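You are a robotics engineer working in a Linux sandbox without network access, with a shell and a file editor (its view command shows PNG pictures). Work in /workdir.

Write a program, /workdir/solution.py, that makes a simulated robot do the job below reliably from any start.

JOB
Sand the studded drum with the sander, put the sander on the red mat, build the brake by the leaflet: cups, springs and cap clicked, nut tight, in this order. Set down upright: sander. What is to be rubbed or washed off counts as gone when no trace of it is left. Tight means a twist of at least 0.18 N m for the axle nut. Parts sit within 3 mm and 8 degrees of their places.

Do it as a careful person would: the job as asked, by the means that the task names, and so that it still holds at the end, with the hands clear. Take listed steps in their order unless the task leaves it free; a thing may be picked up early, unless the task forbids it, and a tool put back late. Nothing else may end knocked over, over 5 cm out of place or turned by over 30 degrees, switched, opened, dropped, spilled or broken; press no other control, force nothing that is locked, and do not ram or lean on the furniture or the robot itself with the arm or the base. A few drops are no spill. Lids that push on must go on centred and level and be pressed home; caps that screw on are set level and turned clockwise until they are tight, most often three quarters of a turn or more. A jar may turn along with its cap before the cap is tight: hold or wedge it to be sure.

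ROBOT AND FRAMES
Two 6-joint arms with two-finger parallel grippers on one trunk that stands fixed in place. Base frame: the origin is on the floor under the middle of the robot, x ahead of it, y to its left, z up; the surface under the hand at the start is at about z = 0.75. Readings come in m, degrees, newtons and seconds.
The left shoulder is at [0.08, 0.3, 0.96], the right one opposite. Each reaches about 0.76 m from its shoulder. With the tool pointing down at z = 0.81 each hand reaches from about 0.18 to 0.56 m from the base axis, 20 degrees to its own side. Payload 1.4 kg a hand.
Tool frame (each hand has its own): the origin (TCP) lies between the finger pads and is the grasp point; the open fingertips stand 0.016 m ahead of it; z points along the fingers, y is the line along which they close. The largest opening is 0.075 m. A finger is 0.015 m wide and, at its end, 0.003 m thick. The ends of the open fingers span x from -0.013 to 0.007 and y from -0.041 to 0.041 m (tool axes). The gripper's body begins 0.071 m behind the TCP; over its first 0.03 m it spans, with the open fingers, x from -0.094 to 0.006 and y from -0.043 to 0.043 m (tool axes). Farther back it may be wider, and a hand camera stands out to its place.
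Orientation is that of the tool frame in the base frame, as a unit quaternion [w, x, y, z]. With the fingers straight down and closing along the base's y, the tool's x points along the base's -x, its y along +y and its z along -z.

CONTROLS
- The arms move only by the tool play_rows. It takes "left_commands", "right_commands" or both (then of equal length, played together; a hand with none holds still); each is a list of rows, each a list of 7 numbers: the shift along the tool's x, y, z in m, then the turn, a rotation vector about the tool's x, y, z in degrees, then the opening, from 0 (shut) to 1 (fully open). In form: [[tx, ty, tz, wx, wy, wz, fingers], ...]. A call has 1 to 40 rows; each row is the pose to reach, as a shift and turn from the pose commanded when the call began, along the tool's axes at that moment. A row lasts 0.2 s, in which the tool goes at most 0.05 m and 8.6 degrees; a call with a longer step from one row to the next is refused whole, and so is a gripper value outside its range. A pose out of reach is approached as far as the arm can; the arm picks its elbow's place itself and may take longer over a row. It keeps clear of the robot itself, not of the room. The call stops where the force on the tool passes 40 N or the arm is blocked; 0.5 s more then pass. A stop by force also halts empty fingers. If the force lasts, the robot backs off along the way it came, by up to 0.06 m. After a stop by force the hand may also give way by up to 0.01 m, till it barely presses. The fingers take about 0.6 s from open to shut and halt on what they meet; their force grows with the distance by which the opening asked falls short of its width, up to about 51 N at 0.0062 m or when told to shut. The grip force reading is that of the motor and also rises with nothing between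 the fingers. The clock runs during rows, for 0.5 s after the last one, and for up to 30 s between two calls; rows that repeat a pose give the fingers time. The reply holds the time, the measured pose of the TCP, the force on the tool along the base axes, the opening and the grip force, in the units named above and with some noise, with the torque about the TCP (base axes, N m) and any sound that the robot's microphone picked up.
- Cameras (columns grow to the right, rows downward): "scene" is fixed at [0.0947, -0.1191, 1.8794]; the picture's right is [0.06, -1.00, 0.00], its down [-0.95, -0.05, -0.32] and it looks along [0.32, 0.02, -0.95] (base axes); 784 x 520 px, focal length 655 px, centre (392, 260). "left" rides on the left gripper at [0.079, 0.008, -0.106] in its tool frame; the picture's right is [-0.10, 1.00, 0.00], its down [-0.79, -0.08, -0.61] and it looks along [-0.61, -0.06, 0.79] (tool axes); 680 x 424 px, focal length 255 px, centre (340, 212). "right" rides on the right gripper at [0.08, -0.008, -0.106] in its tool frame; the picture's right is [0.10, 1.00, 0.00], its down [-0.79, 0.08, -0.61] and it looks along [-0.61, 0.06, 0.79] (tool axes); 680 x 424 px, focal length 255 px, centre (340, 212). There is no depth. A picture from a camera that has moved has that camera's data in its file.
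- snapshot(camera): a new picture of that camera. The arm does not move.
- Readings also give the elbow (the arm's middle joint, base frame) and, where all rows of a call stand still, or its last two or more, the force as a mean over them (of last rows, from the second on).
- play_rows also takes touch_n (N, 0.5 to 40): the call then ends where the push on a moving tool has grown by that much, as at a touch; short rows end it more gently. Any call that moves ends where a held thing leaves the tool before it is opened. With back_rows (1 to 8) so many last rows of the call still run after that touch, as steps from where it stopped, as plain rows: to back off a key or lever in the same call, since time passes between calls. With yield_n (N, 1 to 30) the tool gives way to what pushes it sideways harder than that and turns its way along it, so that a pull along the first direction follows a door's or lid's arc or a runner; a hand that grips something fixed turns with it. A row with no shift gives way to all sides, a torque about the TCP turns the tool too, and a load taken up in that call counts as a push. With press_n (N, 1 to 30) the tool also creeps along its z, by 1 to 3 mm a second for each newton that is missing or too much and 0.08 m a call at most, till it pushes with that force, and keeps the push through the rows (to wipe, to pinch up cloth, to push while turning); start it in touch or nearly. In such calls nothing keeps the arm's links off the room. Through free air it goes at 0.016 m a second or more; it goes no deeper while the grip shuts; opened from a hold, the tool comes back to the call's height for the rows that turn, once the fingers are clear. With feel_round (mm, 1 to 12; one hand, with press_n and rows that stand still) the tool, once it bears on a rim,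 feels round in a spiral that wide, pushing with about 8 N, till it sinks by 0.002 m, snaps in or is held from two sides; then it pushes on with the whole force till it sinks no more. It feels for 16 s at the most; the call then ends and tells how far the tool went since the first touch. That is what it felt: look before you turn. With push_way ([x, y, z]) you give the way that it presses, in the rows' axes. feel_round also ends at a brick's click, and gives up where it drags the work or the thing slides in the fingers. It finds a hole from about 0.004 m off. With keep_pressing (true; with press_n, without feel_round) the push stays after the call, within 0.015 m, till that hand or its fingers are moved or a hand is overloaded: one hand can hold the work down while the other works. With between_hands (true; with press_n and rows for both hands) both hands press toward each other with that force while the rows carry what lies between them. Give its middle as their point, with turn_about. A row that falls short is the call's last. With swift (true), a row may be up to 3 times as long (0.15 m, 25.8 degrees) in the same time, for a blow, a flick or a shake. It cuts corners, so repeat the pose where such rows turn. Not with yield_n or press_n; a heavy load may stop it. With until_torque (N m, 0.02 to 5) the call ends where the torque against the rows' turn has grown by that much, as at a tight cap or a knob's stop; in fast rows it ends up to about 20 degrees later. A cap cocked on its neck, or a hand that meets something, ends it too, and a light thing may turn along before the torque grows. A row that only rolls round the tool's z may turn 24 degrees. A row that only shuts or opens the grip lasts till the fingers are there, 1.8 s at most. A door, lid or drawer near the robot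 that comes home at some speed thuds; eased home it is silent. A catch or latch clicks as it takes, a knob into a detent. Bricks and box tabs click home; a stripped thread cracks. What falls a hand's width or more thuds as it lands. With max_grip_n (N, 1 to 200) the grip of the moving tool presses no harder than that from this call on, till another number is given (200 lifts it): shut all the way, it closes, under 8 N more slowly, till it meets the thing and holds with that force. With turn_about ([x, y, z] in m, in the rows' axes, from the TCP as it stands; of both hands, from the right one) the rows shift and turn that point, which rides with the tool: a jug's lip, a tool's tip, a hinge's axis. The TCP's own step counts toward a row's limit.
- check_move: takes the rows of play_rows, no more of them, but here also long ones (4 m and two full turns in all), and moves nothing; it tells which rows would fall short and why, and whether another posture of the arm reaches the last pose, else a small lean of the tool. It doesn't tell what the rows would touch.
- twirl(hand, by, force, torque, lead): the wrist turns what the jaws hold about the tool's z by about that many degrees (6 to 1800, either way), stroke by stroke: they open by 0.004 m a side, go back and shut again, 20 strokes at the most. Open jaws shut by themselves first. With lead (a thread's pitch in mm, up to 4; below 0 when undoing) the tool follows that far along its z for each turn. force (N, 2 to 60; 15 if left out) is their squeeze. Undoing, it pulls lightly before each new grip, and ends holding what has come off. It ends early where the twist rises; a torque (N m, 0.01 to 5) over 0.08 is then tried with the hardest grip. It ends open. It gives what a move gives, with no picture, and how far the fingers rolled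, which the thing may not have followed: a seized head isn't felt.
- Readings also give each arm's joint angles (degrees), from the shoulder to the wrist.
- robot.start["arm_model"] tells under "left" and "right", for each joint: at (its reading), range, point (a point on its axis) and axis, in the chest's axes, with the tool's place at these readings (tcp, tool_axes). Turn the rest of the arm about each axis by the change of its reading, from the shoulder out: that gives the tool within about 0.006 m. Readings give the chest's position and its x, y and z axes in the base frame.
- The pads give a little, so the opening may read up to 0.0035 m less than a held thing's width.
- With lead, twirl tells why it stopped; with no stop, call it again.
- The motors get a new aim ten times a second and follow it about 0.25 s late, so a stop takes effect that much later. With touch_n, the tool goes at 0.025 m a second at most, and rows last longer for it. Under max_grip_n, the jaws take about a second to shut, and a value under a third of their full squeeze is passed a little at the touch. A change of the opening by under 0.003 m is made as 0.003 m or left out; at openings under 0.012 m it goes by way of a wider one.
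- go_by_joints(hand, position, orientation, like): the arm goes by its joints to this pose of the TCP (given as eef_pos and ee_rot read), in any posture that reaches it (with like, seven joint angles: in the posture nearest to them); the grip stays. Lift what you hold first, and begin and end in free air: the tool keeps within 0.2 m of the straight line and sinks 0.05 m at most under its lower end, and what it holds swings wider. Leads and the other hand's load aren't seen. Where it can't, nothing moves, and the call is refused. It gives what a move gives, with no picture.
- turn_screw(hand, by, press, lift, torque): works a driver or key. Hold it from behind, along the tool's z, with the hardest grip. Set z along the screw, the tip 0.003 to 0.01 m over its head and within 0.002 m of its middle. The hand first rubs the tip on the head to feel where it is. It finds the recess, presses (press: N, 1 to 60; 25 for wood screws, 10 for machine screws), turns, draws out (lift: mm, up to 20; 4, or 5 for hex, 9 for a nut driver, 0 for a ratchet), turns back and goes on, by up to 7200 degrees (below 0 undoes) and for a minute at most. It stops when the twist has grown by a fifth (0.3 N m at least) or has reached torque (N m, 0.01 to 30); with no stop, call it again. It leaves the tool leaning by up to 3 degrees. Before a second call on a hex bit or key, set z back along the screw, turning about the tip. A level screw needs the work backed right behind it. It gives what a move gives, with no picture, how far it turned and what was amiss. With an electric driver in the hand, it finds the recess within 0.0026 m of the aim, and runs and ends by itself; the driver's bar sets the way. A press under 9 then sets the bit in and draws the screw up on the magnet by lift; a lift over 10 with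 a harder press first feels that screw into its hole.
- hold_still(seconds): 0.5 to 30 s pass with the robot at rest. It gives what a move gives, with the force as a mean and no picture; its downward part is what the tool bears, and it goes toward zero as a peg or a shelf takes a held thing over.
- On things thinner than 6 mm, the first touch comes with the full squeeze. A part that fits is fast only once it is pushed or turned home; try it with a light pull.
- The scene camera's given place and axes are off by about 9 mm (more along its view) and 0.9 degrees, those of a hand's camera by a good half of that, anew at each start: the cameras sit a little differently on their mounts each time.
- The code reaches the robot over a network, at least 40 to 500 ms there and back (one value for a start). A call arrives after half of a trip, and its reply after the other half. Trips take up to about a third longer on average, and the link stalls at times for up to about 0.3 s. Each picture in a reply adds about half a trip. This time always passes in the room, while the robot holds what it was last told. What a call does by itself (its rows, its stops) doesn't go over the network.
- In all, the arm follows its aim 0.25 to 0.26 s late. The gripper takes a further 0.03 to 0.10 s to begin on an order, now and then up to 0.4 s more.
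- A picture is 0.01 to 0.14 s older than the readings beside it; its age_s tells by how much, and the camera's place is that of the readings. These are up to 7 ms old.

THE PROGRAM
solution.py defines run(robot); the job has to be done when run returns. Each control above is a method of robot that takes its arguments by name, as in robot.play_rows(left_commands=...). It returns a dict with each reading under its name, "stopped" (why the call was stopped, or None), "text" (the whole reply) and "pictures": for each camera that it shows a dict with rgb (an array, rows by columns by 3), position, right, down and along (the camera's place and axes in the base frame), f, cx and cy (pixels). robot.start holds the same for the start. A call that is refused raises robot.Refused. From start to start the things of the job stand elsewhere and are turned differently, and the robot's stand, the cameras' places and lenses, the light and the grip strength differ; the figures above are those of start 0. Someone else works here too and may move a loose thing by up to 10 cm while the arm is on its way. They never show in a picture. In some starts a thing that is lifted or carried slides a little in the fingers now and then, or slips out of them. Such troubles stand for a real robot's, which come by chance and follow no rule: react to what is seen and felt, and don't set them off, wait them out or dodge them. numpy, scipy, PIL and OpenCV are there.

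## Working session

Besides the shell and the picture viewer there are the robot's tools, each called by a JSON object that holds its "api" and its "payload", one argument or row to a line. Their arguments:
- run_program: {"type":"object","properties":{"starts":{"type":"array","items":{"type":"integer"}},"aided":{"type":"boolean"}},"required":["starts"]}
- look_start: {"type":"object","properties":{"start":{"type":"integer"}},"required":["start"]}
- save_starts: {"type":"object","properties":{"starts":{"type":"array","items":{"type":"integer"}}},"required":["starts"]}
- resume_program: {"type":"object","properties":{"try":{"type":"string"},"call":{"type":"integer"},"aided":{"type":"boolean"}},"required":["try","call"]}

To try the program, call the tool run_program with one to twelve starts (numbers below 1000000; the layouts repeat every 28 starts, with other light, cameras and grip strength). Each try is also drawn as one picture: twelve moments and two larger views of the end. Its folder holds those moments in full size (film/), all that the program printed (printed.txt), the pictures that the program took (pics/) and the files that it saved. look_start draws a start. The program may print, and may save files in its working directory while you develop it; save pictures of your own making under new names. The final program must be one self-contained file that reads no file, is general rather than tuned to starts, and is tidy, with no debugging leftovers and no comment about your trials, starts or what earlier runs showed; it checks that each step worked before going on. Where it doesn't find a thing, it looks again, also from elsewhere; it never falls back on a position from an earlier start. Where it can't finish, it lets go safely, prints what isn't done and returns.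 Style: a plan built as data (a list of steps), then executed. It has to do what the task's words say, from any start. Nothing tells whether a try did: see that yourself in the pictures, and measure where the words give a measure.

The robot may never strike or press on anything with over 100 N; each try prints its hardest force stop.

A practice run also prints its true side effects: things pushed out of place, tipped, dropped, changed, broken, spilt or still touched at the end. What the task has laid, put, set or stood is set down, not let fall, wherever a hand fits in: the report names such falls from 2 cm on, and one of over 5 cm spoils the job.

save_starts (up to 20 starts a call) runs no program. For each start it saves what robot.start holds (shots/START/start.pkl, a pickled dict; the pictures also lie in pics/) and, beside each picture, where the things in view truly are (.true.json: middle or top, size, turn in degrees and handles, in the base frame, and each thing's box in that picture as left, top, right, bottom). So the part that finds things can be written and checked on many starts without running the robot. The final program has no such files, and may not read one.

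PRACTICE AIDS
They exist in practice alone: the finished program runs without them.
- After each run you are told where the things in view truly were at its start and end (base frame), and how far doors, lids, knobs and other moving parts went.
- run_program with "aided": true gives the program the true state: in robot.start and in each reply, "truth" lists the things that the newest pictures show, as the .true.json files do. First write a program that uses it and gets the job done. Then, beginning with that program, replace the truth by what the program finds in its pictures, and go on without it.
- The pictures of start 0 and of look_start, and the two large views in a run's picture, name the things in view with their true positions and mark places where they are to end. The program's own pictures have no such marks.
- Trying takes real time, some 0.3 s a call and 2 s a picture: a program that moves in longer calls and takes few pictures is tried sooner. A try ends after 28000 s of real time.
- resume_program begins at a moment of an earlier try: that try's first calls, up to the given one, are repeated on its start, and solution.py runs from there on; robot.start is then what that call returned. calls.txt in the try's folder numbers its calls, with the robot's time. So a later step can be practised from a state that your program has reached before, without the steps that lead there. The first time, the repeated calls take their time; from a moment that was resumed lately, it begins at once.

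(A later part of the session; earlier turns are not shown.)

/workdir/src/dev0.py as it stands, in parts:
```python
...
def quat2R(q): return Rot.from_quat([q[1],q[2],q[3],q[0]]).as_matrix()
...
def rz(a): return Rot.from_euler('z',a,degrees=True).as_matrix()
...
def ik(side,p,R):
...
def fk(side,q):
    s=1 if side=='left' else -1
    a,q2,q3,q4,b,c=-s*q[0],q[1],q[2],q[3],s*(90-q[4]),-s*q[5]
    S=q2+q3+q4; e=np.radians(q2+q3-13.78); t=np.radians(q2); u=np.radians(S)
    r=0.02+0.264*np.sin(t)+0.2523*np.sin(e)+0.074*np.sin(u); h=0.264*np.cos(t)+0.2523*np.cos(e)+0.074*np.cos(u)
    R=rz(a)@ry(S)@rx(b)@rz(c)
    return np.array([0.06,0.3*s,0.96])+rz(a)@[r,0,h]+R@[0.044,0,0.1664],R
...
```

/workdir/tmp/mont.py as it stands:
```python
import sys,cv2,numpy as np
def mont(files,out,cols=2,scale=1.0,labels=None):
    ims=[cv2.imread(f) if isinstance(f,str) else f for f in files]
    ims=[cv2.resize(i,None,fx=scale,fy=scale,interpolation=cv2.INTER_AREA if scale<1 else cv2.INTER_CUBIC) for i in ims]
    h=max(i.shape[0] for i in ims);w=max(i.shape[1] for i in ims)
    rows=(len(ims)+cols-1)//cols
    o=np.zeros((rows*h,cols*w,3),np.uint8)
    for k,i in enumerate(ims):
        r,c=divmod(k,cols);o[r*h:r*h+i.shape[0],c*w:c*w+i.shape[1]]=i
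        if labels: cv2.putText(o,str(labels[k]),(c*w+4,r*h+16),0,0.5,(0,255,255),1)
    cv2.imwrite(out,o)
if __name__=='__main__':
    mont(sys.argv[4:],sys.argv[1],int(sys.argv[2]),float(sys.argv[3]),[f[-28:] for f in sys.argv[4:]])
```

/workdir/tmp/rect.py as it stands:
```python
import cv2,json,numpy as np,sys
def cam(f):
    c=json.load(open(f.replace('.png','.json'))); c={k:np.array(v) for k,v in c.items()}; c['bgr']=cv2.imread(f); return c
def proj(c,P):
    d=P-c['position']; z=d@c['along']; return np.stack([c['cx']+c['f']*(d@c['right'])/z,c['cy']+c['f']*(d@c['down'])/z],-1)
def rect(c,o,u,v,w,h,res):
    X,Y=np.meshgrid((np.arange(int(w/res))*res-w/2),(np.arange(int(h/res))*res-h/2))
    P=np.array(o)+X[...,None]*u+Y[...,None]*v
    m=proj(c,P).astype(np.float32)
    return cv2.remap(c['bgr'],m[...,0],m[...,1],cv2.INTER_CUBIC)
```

```bash
cd /workdir; ls runs/006_start0; python3 - <<'E'
import sys; sys.path.insert(0,'src')
from dev0 import *
np.set_printoptions(precision=2,suppress=True,linewidth=200)
L=pickle.load(open('runs/006_start0/log.pkl','rb'))
for k,l in enumerate(L):
    if l['kind']=='snap' or (k>50 and k<70 and k%2) or k>92: continue
    r=l['r']; qc=ik('left',l['p'],l['R']); qm=ik('left',r['left_eef_pos'],quat2R(r['left_ee_rot'])); qr=np.delete(r['left_joint angles'],2)
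    print(k,l['tag'][:2],qc,qr,qr-qc,r['left_ft_force'])
E
```

```text
calls.txt
film
film.png
log.pkl
pics
printed.txt
solution.py
0  [-0.   15.26 90.86 63.88 90.   -0.  ] [ 0.  15.9 91.4 63.5 90.3 -0.3] [ 0.    0.64  0.54 -0.38  0.3  -0.3 ] [0.5, -0.4, -1.8]
1  [30.48 37.78 64.27 50.95 90.45  0.87] [30.1 37.  64.7 51.4 90.1  1.2] [-0.38 -0.78  0.43  0.45 -0.35  0.33] [1.3, -1.5, -0.2]
2  [30.48 38.62 74.27 40.11 90.45  0.87] [30.3 37.8 73.7 40.6 90.1  1.2] [-0.18 -0.82 -0.57  0.49 -0.35  0.33] [0.2, -1.2, 1.5]
3 sw [30.48 38.62 74.27 40.11 90.45  0.87] [30.3 37.8 73.7 40.6 90.1  1.2] [-0.18 -0.82 -0.57  0.49 -0.35  0.33] [0.2, 0.0, 0.0]
5 sw [30.6  38.75 74.09 40.48 90.7   1.12] [30.4 37.8 74.2 40.5 90.4  1.3] [-0.2  -0.95  0.11  0.02 -0.3   0.18] [0.9, 0.4, 1.0]
6 sw [30.73 38.87 73.92 40.86 90.95  1.37] [30.5 37.9 74.1 40.5 90.6  1.3] [-0.23 -0.97  0.18 -0.36 -0.35 -0.07] [-3.7, 3.5, 0.5]
7 sw [30.85 39.   73.74 41.23 91.2   1.62] [30.5 38.4 74.  41.  90.5  1.3] [-0.35 -0.6   0.26 -0.23 -0.7  -0.32] [-2.7, 1.5, -1.0]
9 sw [30.98 39.12 73.57 41.61 91.45  1.87] [30.7 38.4 73.9 41.3 91.   1.5] [-0.28 -0.72  0.33 -0.31 -0.45 -0.37] [-2.7, 1.5, -0.1]
10 sw [31.1  39.25 73.39 41.98 91.7   2.12] [30.7 38.4 73.9 41.3 91.   1.5] [-0.4  -0.85  0.51 -0.68 -0.7  -0.62] [0.2, 1.3, 0.6]
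11 sw [31.23 39.37 73.22 42.36 91.95  2.37] [30.9 38.4 73.9 41.5 91.4  1.7] [-0.33 -0.97  0.68 -0.86 -0.55 -0.67] [-1.1, 1.1, 1.0]
13 sw [31.35 39.5  73.04 42.73 92.2   2.62] [31.  38.7 73.5 42.3 91.4  1.8] [-0.35 -0.8   0.46 -0.43 -0.8  -0.82] [-2.1, 1.3, -0.3]
14 sw [31.48 39.62 72.87 43.11 92.45  2.87] [31.2 38.9 73.5 42.6 92.   2.4] [-0.28 -0.72  0.63 -0.51 -0.45 -0.47] [-3.1, 1.5, -0.5]
15 sw [31.6  39.75 72.69 43.48 92.7   3.12] [31.3 38.9 73.4 42.8 92.4  2.5] [-0.3  -0.85  0.71 -0.68 -0.3  -0.62] [-3.1, 1.7, -1.4]
17 sw [31.73 39.87 72.52 43.86 92.95  3.37] [31.4 39.2 72.8 43.7 92.4  2.9] [-0.33 -0.67  0.28 -0.16 -0.55 -0.47] [1.7, -0.9, 0.6]
18 sw [31.85 40.   72.34 44.23 93.2   3.62] [31.5 39.6 72.3 44.5 92.8  3. ] [-0.35 -0.4  -0.04  0.27 -0.4  -0.62] [-2.3, 1.9, -0.3]
19 sw [31.98 40.12 72.17 44.61 93.45  3.87] [31.6 39.5 72.3 44.4 92.8  3.1] [-0.38 -0.62  0.13 -0.21 -0.65 -0.77] [-0.1, 0.8, 0.1]
21 sw [31.85 40.   72.34 44.23 93.2   3.62] [31.5 39.6 72.2 44.5 92.7  3. ] [-0.35 -0.4  -0.14  0.27 -0.5  -0.62] [-5.9, 2.7, -0.3]
22 sw [31.73 39.87 72.52 43.86 92.95  3.37] [31.5 39.6 72.2 44.1 92.7  3.1] [-0.23 -0.27 -0.32  0.24 -0.25 -0.27] [-0.5, 0.5, 0.3]
23 sw [31.6  39.75 72.69 43.48 92.7   3.12] [31.5 39.5 72.4 43.8 92.7  3.1] [-0.1  -0.25 -0.29  0.32  0.   -0.02] [0.7, -1.2, 1.6]
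25 sw [31.48 39.62 72.87 43.11 92.45  2.87] [31.4 39.5 72.4 43.7 92.6  3. ] [-0.08 -0.12 -0.47  0.59  0.15  0.13] [1.1, -0.1, 0.5]
26 sw [31.35 39.5  73.04 42.73 92.2   2.62] [31.3 39.5 72.4 43.5 92.4  2.9] [-0.05  0.   -0.64  0.77  0.2   0.28] [1.0, -1.0, 1.5]
27 sw [31.23 39.37 73.22 42.36 91.95  2.37] [31.3 39.5 73.1 42.4 92.4  2.9] [ 0.07  0.13 -0.12  0.04  0.45  0.53] [2.0, -1.6, 0.2]
29 sw [31.1  39.25 73.39 41.98 91.7   2.12] [31.2 39.5 73.1 42.4 91.9  2.3] [ 0.1   0.25 -0.29  0.42  0.2   0.18] [-2.8, 0.9, -1.0]
30 sw [30.98 39.12 73.57 41.61 91.45  1.87] [31.2 39.5 73.1 42.2 92.   2.3] [ 0.22  0.38 -0.47  0.59  0.55  0.43] [1.4, -1.6, 0.7]
31 sw [30.85 39.   73.74 41.23 91.2   1.62] [31.1 39.5 73.6 41.4 91.6  2.3] [ 0.25  0.5  -0.14  0.17  0.4   0.68] [1.0, -1.4, -1.0]
33 sw [30.73 38.87 73.92 40.86 90.95  1.37] [31.  39.5 73.6 41.4 91.5  2.2] [ 0.27  0.63 -0.32  0.54  0.55  0.83] [-0.3, -0.7, -0.5]
34 sw [30.6  38.75 74.09 40.48 90.7   1.12] [30.9 39.4 74.2 40.4 91.2  1.6] [ 0.3   0.65  0.11 -0.08  0.5   0.48] [1.0, -1.7, 0.1]
35 sw [30.48 38.62 74.27 40.11 90.45  0.87] [30.9 39.4 74.2 40.4 91.2  1.6] [ 0.42  0.78 -0.07  0.29  0.75  0.73] [-0.4, 0.4, -0.8]
37 sw [30.35 38.5  74.44 39.73 90.2   0.62] [30.8 39.4 74.3 40.  91.   1.4] [ 0.45  0.9  -0.14  0.27  0.8   0.78] [1.5, -0.8, -0.1]
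38 sw [30.23 38.37 74.62 39.36 89.95  0.37] [30.5 39.3 74.4 39.5 90.5  1. ] [ 0.27  0.93 -0.22  0.14  0.55  0.63] [1.7, -0.8, 0.0]
39 sw [30.1  38.25 74.79 38.98 89.7   0.12] [30.4 39.  75.1 38.9 90.1  0.4] [ 0.3   0.75  0.31 -0.08  0.4   0.28] [4.3, -2.5, 0.8]
41 sw [29.98 38.12 74.97 38.61 89.45 -0.13] [30.3 39.1 75.1 38.9 90.2  0.3] [0.32 0.98 0.13 0.29 0.75 0.43] [-0.4, -0.6, -0.9]
42 sw [29.85 38.   75.14 38.23 89.2  -0.38] [30.  39.1 75.1 38.7 89.5  0.3] [ 0.15  1.1  -0.04  0.47  0.3   0.68] [0.6, -0.4, -0.4]
43 sw [29.73 37.87 75.32 37.86 88.95 -0.63] [30.  39.  75.1 38.3 89.4  0. ] [ 0.27  1.13 -0.22  0.44  0.45  0.63] [4.3, -3.1, 0.2]
45 sw [29.6  37.75 75.49 37.48 88.7  -0.88] [29.9 39.  75.1 38.  89.5 -0.3] [ 0.3   1.25 -0.39  0.52  0.8   0.58] [2.3, -1.8, -0.8]
46 sw [29.48 37.62 75.67 37.11 88.45 -1.13] [29.8 39.  75.1 37.8 89.1 -0.5] [ 0.32  1.38 -0.57  0.69  0.65  0.63] [2.2, -0.9, 0.2]
47 sw [29.35 37.5  75.84 36.73 88.2  -1.38] [29.6 38.4 76.  36.8 88.7 -0.7] [0.25 0.9  0.16 0.07 0.5  0.68] [-2.3, 0.6, -1.6]
49 sw [29.23 37.37 76.02 36.36 87.95 -1.63] [29.5 38.4 76.  36.8 88.5 -0.9] [ 0.27  1.03 -0.02  0.44  0.55  0.73] [-2.1, 1.1, -0.7]
50 sw [29.1  37.25 76.19 35.98 87.7  -1.88] [29.5 38.4 76.  36.3 88.4 -1.5] [ 0.4   1.15 -0.19  0.32  0.7   0.38] [-0.4, -0.3, -0.6]
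54 sw [29.48 37.62 75.67 37.11 88.45 -1.13] [29.4 38.3 76.2 36.5 88.  -1.4] [-0.08  0.68  0.53 -0.61 -0.45 -0.27] [-0.2, 0.3, -1.6]
58 sw [30.23 38.37 74.62 39.36 89.95  0.37] [29.9 38.3 75.2 38.6 89.5 -0.1] [-0.33 -0.07  0.58 -0.76 -0.45 -0.47] [0.5, -0.1, 0.6]
62 sw [30.98 39.12 73.57 41.61 91.45  1.87] [30.8 38.4 74.  41.2 91.   1.3] [-0.18 -0.72  0.43 -0.41 -0.45 -0.57] [-2.7, 1.3, -0.3]
66 sw [31.73 39.87 72.52 43.86 92.95  3.37] [31.4 39.1 72.9 43.1 92.4  2.8] [-0.33 -0.77  0.38 -0.76 -0.55 -0.57] [-1.1, 0.5, 0.1]
70 ho [31.98 40.12 72.17 44.61 93.45  3.87] [31.6 39.4 72.5 44.1 92.8  3.2] [-0.38 -0.72  0.33 -0.51 -0.65 -0.67] [-1.5, 1.1, -0.9]
71 ho [31.98 40.12 72.17 44.61 93.45  3.87] [31.7 39.4 72.5 44.1 92.8  3.2] [-0.28 -0.72  0.33 -0.51 -0.65 -0.67] [-2.4, 1.8, -0.4]
72 ra [30.6  38.49 74.91 40.32 89.37  1.6 ] [30.9 39.3 74.3 40.9 89.6  1.7] [ 0.3   0.81 -0.61  0.58  0.23  0.1 ] [3.4, -2.4, 0.1]
73 ra [31.78 39.57 73.57 37.58 89.2   0.96] [31.3 39.4 74.3 37.9 89.6  1.5] [-0.48 -0.17  0.73  0.32  0.4   0.54] [-1.9, 1.2, -0.3]
74 ra [28.15 38.41 73.02 38.65 89.36  0.24] [28.5 39.3 73.4 38.5 89.6  0.6] [ 0.35  0.89  0.38 -0.15  0.24  0.36] [-3.3, 1.1, -1.4]
75 ra [30.89 39.67 74.14 42.84 89.11  1.58] [30.6 39.4 73.5 42.3 89.3  1.1] [-0.29 -0.27 -0.64 -0.54  0.19 -0.48] [-0.1, -0.3, 0.6]
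76 ra [31.38 38.72 73.53 38.27 89.53  1.31] [31.2 39.4 73.4 38.7 89.6  1.1] [-0.18  0.68 -0.13  0.43  0.07 -0.21] [-2.0, 1.6, -1.0]
77 ra [29.47 38.41 74.11 41.19 90.87  1.58] [29.8 39.2 74.  40.9 90.3  1.1] [ 0.33  0.79 -0.11 -0.29 -0.57 -0.48] [3.4, -3.1, 0.1]
78 ra [29.83 38.49 75.05 43.1  87.93  3.9 ] [29.9 39.2 74.4 42.6 88.4  3.4] [ 0.07  0.71 -0.65 -0.5   0.47 -0.5 ] [2.7, -1.6, 0.0]
79 ra [31.82 39.41 74.53 39.48 93.36  4.79] [31.5 39.3 74.5 40.1 92.8  4.4] [-0.32 -0.11 -0.03  0.62 -0.56 -0.39] [-0.3, 0.3, -0.1]
80 ra [32.28 39.94 74.63 37.69 90.44  2.19] [31.9 39.4 74.5 38.3 90.8  2.5] [-0.38 -0.54 -0.13  0.61  0.36  0.31] [-1.5, 1.6, 0.1]
81 ra [29.19 39.02 74.7  41.5  88.08 -0.45] [29.3 39.3 74.6 41.2 88.3 -0.1] [ 0.11  0.28 -0.1  -0.3   0.22  0.35] [1.1, -0.8, -0.1]
82 ra [30.04 37.45 76.01 39.12 91.1   0.36] [29.6 39.  75.2 39.8 90.7  0. ] [-0.44  1.55 -0.81  0.68 -0.4  -0.36] [1.6, -1.0, -0.4]
83 ra [32.06 39.94 74.9  35.7  90.55  2.24] [31.8 39.1 75.2 36.2 90.6  1.6] [-0.26 -0.84  0.3   0.5   0.05 -0.64] [-1.2, 0.8, 0.7]
84 ra [31.48 38.01 76.09 37.47 89.12  2.74] [31.5 38.8 76.  37.4 89.5  2.1] [ 0.02  0.79 -0.09 -0.07  0.38 -0.64] [4.9, -3.1, -0.2]
85 ra [30.53 40.63 74.46 38.84 89.69 -1.31] [30.8 39.6 75.  38.7 89.5 -0.7] [ 0.27 -1.03  0.54 -0.14 -0.19  0.61] [-2.9, 2.3, 0.2]
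86 ra [29.2  39.25 74.85 42.7  88.94  4.25] [29.5 39.5 75.  42.1 89.4  3.7] [ 0.3   0.25  0.15 -0.6   0.46 -0.55] [2.7, -1.5, 0.0]
87 ra [30.19 40.2  73.84 38.64 90.94  2.94] [29.9 39.6 74.9 38.7 90.6  3.3] [-0.29 -0.6   1.06  0.06 -0.34  0.36] [-1.9, 2.0, -0.3]
88 ra [30.64 38.04 72.93 37.31 91.45  2.85] [30.4 39.2 73.9 37.7 91.2  3.3] [-0.24  1.16  0.97  0.39 -0.25  0.45] [-1.2, 1.1, -0.9]
89 ra [30.31 37.55 75.14 37.55 89.02  2.12] [30.3 38.6 74.7 37.7 89.4  2.5] [-0.01  1.05 -0.44  0.15  0.38  0.38] [2.9, -0.6, 0.0]
90 ra [28.23 39.01 73.69 40.33 90.29  1.28] [28.5 38.6 74.4 40.  89.8  1.5] [ 0.27 -0.41  0.71 -0.33 -0.49  0.22] [-1.8, 0.4, -1.5]
91 ra [31.17 37.87 75.69 41.56 92.13  3.2 ] [30.8 38.6 75.3 41.3 91.7  2.6] [-0.37  0.73 -0.39 -0.26 -0.43 -0.6 ] [2.7, -1.3, -0.1]
92 ra [31.27 39.47 74.35 37.26 90.18 -0.67] [31.  38.7 75.3 38.  90.5 -0.2] [-0.27 -0.77  0.95  0.74  0.32  0.47] [-1.7, 1.1, -0.8]
```

```bash
cd /workdir; python3 - <<'E'
import sys; sys.path.insert(0,'src')
from dev0 import *
np.set_printoptions(precision=1,suppress=True,linewidth=200)
L=pickle.load(open('runs/006_start0/log.pkl','rb'))
A=rz(30.5); p0=L[2]['p']; R0=L[2]['R']
def jac(q):
    p,R=fk('left',q); J=[]
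    for i in range(6):
        d=np.zeros(6); d[i]=0.01; p2,R2=fk('left',q+d); J.append(np.r_[p2-p,Rot.from_matrix(R2@R.T).as_rotvec()]/np.radians(0.01))
    return np.array(J).T
for k,l in enumerate(L):
    if k<2 or k>52: continue
    r=l['r']; qr=np.delete(r['left_joint angles'],2); qc=ik('left',l['p'],l['R'])
    tau=jac(qr).T@np.r_[r['left_ft_force'],r['left_wrist_torque']]
    print(k,l['kind'][:2],A@(l['p']-p0)*1000,A@(r['left_eef_pos']-p0)*1000,np.array2string(qr-qc,precision=2),np.array2string(tau,precision=2))
E
```

```text
2 jo [0. 0. 0.] [1.5 0.3 9.7] [-0.18 -0.82 -0.57  0.49 -0.35  0.33] [ 0.45 -0.73 -0.65 -0.25 -0.15  0.06]
3 go [ 0. -0.  0.] [1.4 0.1 9.7] [-0.18 -0.82 -0.57  0.49 -0.35  0.33] [-0.09  0.02 -0.01 -0.01 -0.    0.05]Traceback (most recent call last):
  File "<stdin>", line 13, in <module>
KeyError: 'left_joint angles'
```

```bash
cd /workdir; cat > tmp/a.py <<'E'
import sys; sys.path.insert(0,'src')
from dev0 import *
np.set_printoptions(precision=1,suppress=True,linewidth=200)
L=pickle.load(open('runs/006_start0/log.pkl','rb'))
print(L[4]['r'])
A=rz(30.5); p0=L[2]['p']; R0=L[2]['R']
def jac(q):
    p,R=fk('left',q); J=[]
    for i in range(6):
        d=np.zeros(6); d[i]=0.01; p2,R2=fk('left',q+d); J.append(np.r_[p2-p,Rot.from_matrix(R2@R.T).as_rotvec()]/np.radians(0.01))
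    return np.array(J).T
for k,l in enumerate(L):
    if k<2 or k>52 or l['kind']=='snap': continue
    r=l['r']; qr=np.delete(r['left_joint angles'],2); qc=ik('left',l['p'],l['R'])
    tau=jac(qr).T@np.r_[r['left_ft_force'],r['left_wrist_torque']]
    print(k,A@(l['p']-p0)*1000,A@(r['left_eef_pos']-p0)*1000,np.array2string(qr-qc,precision=2),np.array2string(tau,precision=2))
E
python3 tmp/a.py
```

```text
{'stopped': None, 'taken': ''}
2 [0. 0. 0.] [1.5 0.3 9.7] [-0.18 -0.82 -0.57  0.49 -0.35  0.33] [ 0.45 -0.73 -0.65 -0.25 -0.15  0.06]
3 [ 0. -0.  0.] [1.4 0.1 9.7] [-0.18 -0.82 -0.57  0.49 -0.35  0.33] [-0.09  0.02 -0.01 -0.01 -0.    0.05]
5 [-0.8 -0.6 -0.5] [-0.4  0.4  7.2] [-0.2  -0.95  0.11  0.02 -0.3   0.18] [-0.37 -0.51 -0.47 -0.2   0.08 -0.04]
6 [-1.7 -1.1 -1.1] [-0.6 -0.1  5.9] [-0.23 -0.97  0.18 -0.36 -0.35 -0.07] [-0.53  0.06  1.17  1.12  0.13 -0.08]
7 [-2.5 -1.7 -1.6] [-2.1 -0.2  2.8] [-0.35 -0.6   0.26 -0.23 -0.7  -0.32] [ 0.05  0.65  1.13  0.76 -0.01 -0.01]
9 [-3.4 -2.2 -2.1] [-2.8 -0.7  2.3] [-0.28 -0.72  0.33 -0.31 -0.45 -0.37] [ 0.07  0.23  0.85  0.71 -0.04 -0.02]
10 [-4.2 -2.8 -2.6] [-2.8 -0.8  2.4] [-0.4  -0.85  0.51 -0.68 -0.7  -0.62] [-0.58 -0.23 -0.03  0.1   0.16 -0.06]
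11 [-5.1 -3.3 -3.1] [-3.8 -1.5  1.9] [-0.33 -0.97  0.68 -0.86 -0.55 -0.67] [-0.16 -0.36  0.11  0.31  0.06 -0.05]
13 [-6.  -3.9 -3.6] [-5.3 -2.1  0.6] [-0.35 -0.8   0.46 -0.43 -0.8  -0.82] [ 0.04  0.28  0.74  0.58 -0.   -0.07]
14 [-6.8 -4.4 -4. ] [-6.7 -3.1 -0.5] [-0.28 -0.72  0.63 -0.51 -0.45 -0.47] [ 0.2   0.41  1.03  0.78 -0.06 -0.04]
15 [-7.7 -4.9 -4.5] [-7.4 -2.9 -0.8] [-0.3  -0.85  0.71 -0.68 -0.3  -0.62] [ 0.08  0.9   1.4   0.92 -0.09  0.01]
17 [-8.5 -5.5 -4.9] [-8.9 -3.9 -1.4] [-0.33 -0.67  0.28 -0.16 -0.55 -0.47] [-0.01 -0.41 -0.7  -0.48  0.03 -0.05]
18 [-9.4 -6.  -5.4] [-9.4 -3.6 -1.6] [-0.35 -0.4  -0.04  0.27 -0.4  -0.62] [-0.2   0.34  0.89  0.71  0.05 -0.04]
19 [-10.3  -6.5  -5.8] [-9.4 -4.4 -1.5] [-0.38 -0.62  0.13 -0.21 -0.65 -0.77] [-0.29  0.01  0.13  0.13  0.06 -0.03]
21 [-9.4 -6.  -5.4] [-9.4 -4.1 -1.6] [-0.35 -0.4  -0.14  0.27 -0.5  -0.62] [ 0.35  0.55  1.81  1.51 -0.16  0.04]
22 [-8.5 -5.5 -4.9] [-7.9 -4.4 -0.8] [-0.23 -0.27 -0.32  0.24 -0.25 -0.27] [-0.09 -0.08  0.11  0.16  0.03 -0.01]
23 [-7.7 -4.9 -4.5] [-7.  -3.9 -1.2] [-0.1  -0.25 -0.29  0.32  0.   -0.02] [ 0.34 -0.79 -0.77 -0.32 -0.14  0.03]
25 [-6.8 -4.4 -4. ] [-7.  -3.1 -1.3] [-0.08 -0.12 -0.47  0.59  0.15  0.13] [-0.2  -0.28 -0.4  -0.24  0.07 -0.06]
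26 [-6.  -3.9 -3.6] [-6.  -2.9 -0.8] [-0.05  0.   -0.64  0.77  0.2   0.28] [ 0.11 -0.79 -0.82 -0.4  -0.05  0.08]
27 [-5.1 -3.3 -3.1] [-5.3 -3.  -3.6] [ 0.07  0.13 -0.12  0.04  0.45  0.53] [ 0.16 -0.23 -0.71 -0.56 -0.05  0.04]
29 [-4.2 -2.8 -2.6] [-5.4 -2.7 -4.1] [ 0.1   0.25 -0.29  0.42  0.2   0.18] [ 0.27  0.62  1.04  0.68 -0.07  0.07]
30 [-3.4 -2.2 -2.1] [-4.2 -2.9 -3.1] [ 0.22  0.38 -0.47  0.59  0.55  0.43] [ 0.28 -0.45 -0.75 -0.5  -0.1   0.08]
31 [-2.5 -1.7 -1.6] [-3.3 -3.5 -4.9] [ 0.25  0.5  -0.14  0.17  0.4   0.68] [ 0.33  0.37 -0.12 -0.31 -0.12  0.06]
33 [-1.7 -1.1 -1.1] [-3.5 -2.7 -5.2] [ 0.27  0.63 -0.32  0.54  0.55  0.83] [ 0.35  0.27  0.16  0.04 -0.15  0.08]
34 [-0.8 -0.6 -0.5] [-2.  -2.6 -6.6] [ 0.3   0.65  0.11 -0.08  0.5   0.48] [ 0.4  -0.14 -0.48 -0.38 -0.15  0.13]
35 [ 0. -0.  0.] [-2.  -2.3 -6.6] [ 0.42  0.78 -0.07  0.29  0.75  0.73] [-0.13  0.44  0.42  0.2   0.05  0.05]
37 [0.8 0.6 0.5] [-0.5 -1.7 -6.3] [ 0.45  0.9  -0.14  0.27  0.8   0.78] [-0.08 -0.07 -0.44 -0.39  0.04  0.03]
38 [1.7 1.1 1.1] [ 1.  -0.1 -6. ] [ 0.27  0.93 -0.22  0.14  0.55  0.63] [-0.13 -0.08 -0.46 -0.38  0.1   0.  ]
39 [2.5 1.7 1.6] [ 0.5  0.5 -6.4] [ 0.3   0.75  0.31 -0.08  0.4   0.28] [-0.04 -0.7  -1.59 -1.17  0.01  0.03]
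41 [3.3 2.3 2.2] [ 0.3  1.1 -6.8] [0.32 0.98 0.13 0.29 0.75 0.43] [ 0.3   0.46  0.32  0.09 -0.09  0.09]
42 [4.2 2.9 2.8] [ 1.1  1.7 -6.3] [ 0.15  1.1  -0.04  0.47  0.3   0.68] [ 0.    0.18 -0.03 -0.1   0.01  0.02]
43 [5.  3.5 3.4] [ 2.8  2.  -5.4] [ 0.27  1.13 -0.22  0.44  0.45  0.63] [ 0.17 -0.47 -1.52 -1.23 -0.03  0.1 ]
45 [5.8 4.  4. ] [ 4.1  3.1 -5. ] [ 0.3   1.25 -0.39  0.52  0.8   0.58] [ 0.18  0.25 -0.47 -0.54 -0.06  0.05]
46 [6.6 4.6 4.6] [ 4.7  3.5 -4.6] [ 0.32  1.38 -0.57  0.69  0.65  0.63] [-0.13 -0.26 -0.71 -0.55  0.06 -0.05]
47 [7.4 5.2 5.2] [ 5.   3.5 -4.3] [0.25 0.9  0.16 0.07 0.5  0.68] [ 0.29  0.89  1.1   0.6  -0.09  0.05]
49 [8.2 5.8 5.8] [ 5.3  4.5 -4.1] [ 0.27  1.03 -0.02  0.44  0.55  0.73] [ 0.04  0.54  0.91  0.63 -0.02  0.02]
50 [9.  6.4 6.4] [ 6.9  4.6 -3.2] [ 0.4   1.15 -0.19  0.32  0.7   0.38] [ 0.16  0.32  0.27  0.11 -0.04  0.08]
51 [9.8 7.  7. ] [ 7.8  5.6 -2.4] [ 0.22  1.18 -0.37  0.49  0.25  0.63] [ 0.   -0.33 -0.99 -0.76  0.04  0.04]
```

```bash
cd /workdir; python3 - <<'E'
import sys,glob; sys.path.insert(0,'tmp')
from mont import *
from rect import cam
for s in range(0,40,4):
    print([ (cam(f'shots/{s}/pics/000_{c}.png')['f'].item(),cam(f'shots/{s}/pics/000_{c}.png')['cx'].item()) for c in ['left','right']],end='')
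fs=[f'shots/{s}/pics/000_{c}.png' for s in [1,2,3,4,5,6] for c in ['left','right']]
mont(fs,'tmp/m1.png',3,0.92,[f[6:] for f in fs])
E
```

```text
[(255.0, 340.0), (255.0, 340.0)][(255.0, 340.0), (255.0, 340.0)][(255.0, 340.0), (255.0, 340.0)][(255.0, 340.0), (255.0, 340.0)][(255.0, 340.0), (255.0, 340.0)][(255.0, 340.0), (255.0, 340.0)][(255.0, 340.0), (255.0, 340.0)][(255.0, 340.0), (255.0, 340.0)][(255.0, 340.0), (255.0, 340.0)][(255.0, 340.0), (255.0, 340.0)]
```

View /workdir/tmp/m1.png

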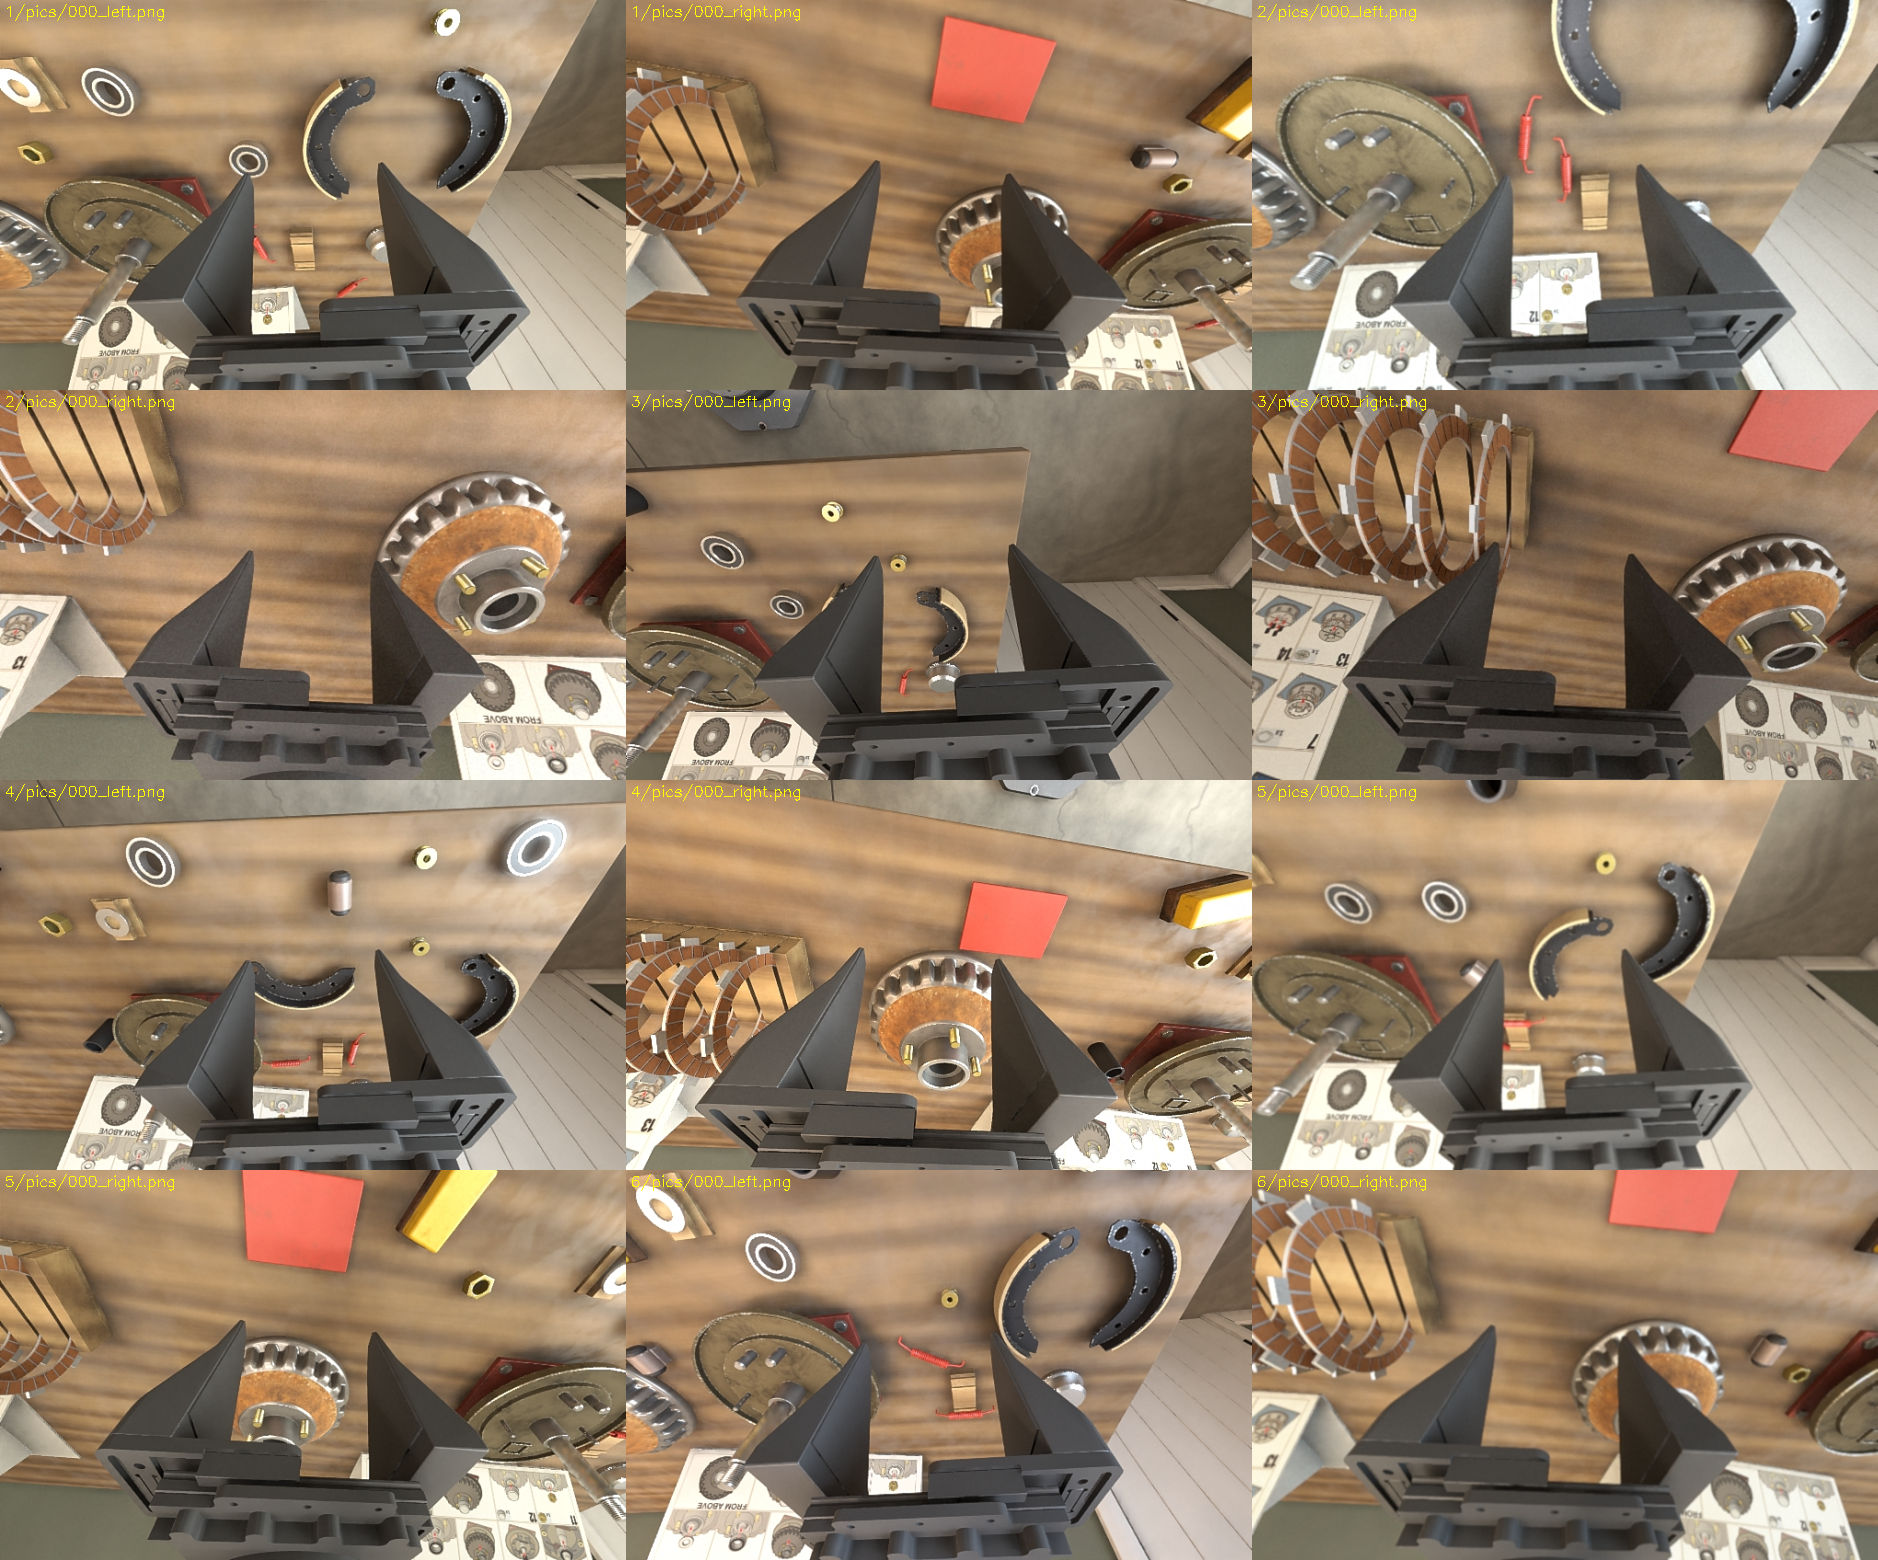

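```bash
cd /workdir; cat > tmp/a.py <<'E'
import sys; sys.path.insert(0,'tmp')
from rect import *
np.set_printoptions(precision=1,suppress=True,linewidth=200)
obs={6:((0,0),dict(lt=(293,255),lb=(301,302),rt=(530,146),rb=(528,187),At=(476,315),Ab=(478,363),Bt=(551,272),Bb=(548,314),s1=(426,200),s2=(418,42),p1=(328,165),p2=(352,195),p3=(380,144))),
20:((837.5,553),dict(lt=(1197,830),lb=(1202,877),rt=(1301,657),rb=(1301,696),At=(1384,796),Ab=(1381,836),Bt=(1400,741),Bb=(1397,777),s1=(1259,731),s2=(1256,575),p1=(1107,750),p2=(1158,767),p3=(1143,710),p4=(1191,721))),
34:((0,1659),dict(lt=(268,1879),lb=(279,1924),rt=(555,1867),rb=(552,1914),At=(355,2000),Ab=(360,2050),Bt=(460,1997),Bb=(463,2048),s1=(411,1880),s2=(398,1712))),
15:((0,553),dict(lt=(285,877),lb=(296,925),rt=(541,746),rb=(538,788),At=(488,951),Ab=(489,1000),Bt=(568,895),Bb=(565,941),s1=(429,808),s2=(421,645),s3=(418,588),p1=(325,763),p2=(350,796),p3=(381,738))),
39:((837.5,1659),dict(lt=(1277,1889),lb=(1277,1950),At=(1404,1841),Ab=(1402,1885),Bt=(1383,1812),Bb=(1382,1850),s1=(1267,1822),p1=(1101,1891),p2=(1171,1891),p3=(1116,1852),p4=(1174,1852)))}
for n in 'lt lb rt rb At Ab Bt Bb s1 s2 p1 p2 p3 p4'.split():
    A=np.zeros((3,3));b=np.zeros(3);L=[]
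    for k,(o,d) in obs.items():
        if n not in d: continue
        c=cam(f'runs/005_start0/pics/{k:03d}_left.png')
        u=679-(140+(d[n][0]-o[0])/2.094); v=423-(160+(d[n][1]-o[1])/2.094)
        r=c['along']+c['right']*(u-c['cx'])/c['f']+c['down']*(v-c['cy'])/c['f']; r/=np.linalg.norm(r)
        M=np.eye(3)-np.outer(r,r); A+=M;b+=M@c['position'];L.append((M,c['position']))
    x=np.linalg.solve(A,b); print(n,x*1000-[562,16,750],np.array([np.linalg.norm(M@(x-p))*1000 for M,p in L]))
E
python3 tmp/a.py
```

```text
lt [-14.5  50.3  66. ] [0.7 1.3 1.4 1.2 1.5]
lb [-14.1  50.3  40.9] [0.  1.2 1.6 1.  1.3]
rt [-17.6 -63.5  67.9] [0.4 1.3 1.  0.6]
rb [-17.7 -64.6  43.3] [0.6 1.3 1.3 0.8]
At [-70.8  12.2  63.5] [1.  1.  0.9 0.8 2.3]
Ab [-72.2  11.9  41.5] [0.8 1.3 0.5 0.9 0.8]
Bt [-72.2 -20.   64.1] [0.6 0.8 0.9 0.9 1.7]
Bb [-73.3 -21.   42.6] [0.2 0.8 1.1 1.2 0.8]
s1 [-17.1  -6.2  65.9] [0.7 1.9 2.3 1.2 2.4]
s2 [-16.   -5.3 135.2] [0.5 0.5 0.3 0.8]
p1 [55.4  5.3 45. ] [1.7 1.  1.5 2.3]
p2 [26.9  7.  44.8] [1.4 1.7 0.3 0.9]
p3 [ 53.3 -24.7  47.8] [2.5 1.1 2.  4. ]
p4 [ 26.3 -21.7  50. ] [0.8 0.8]
```

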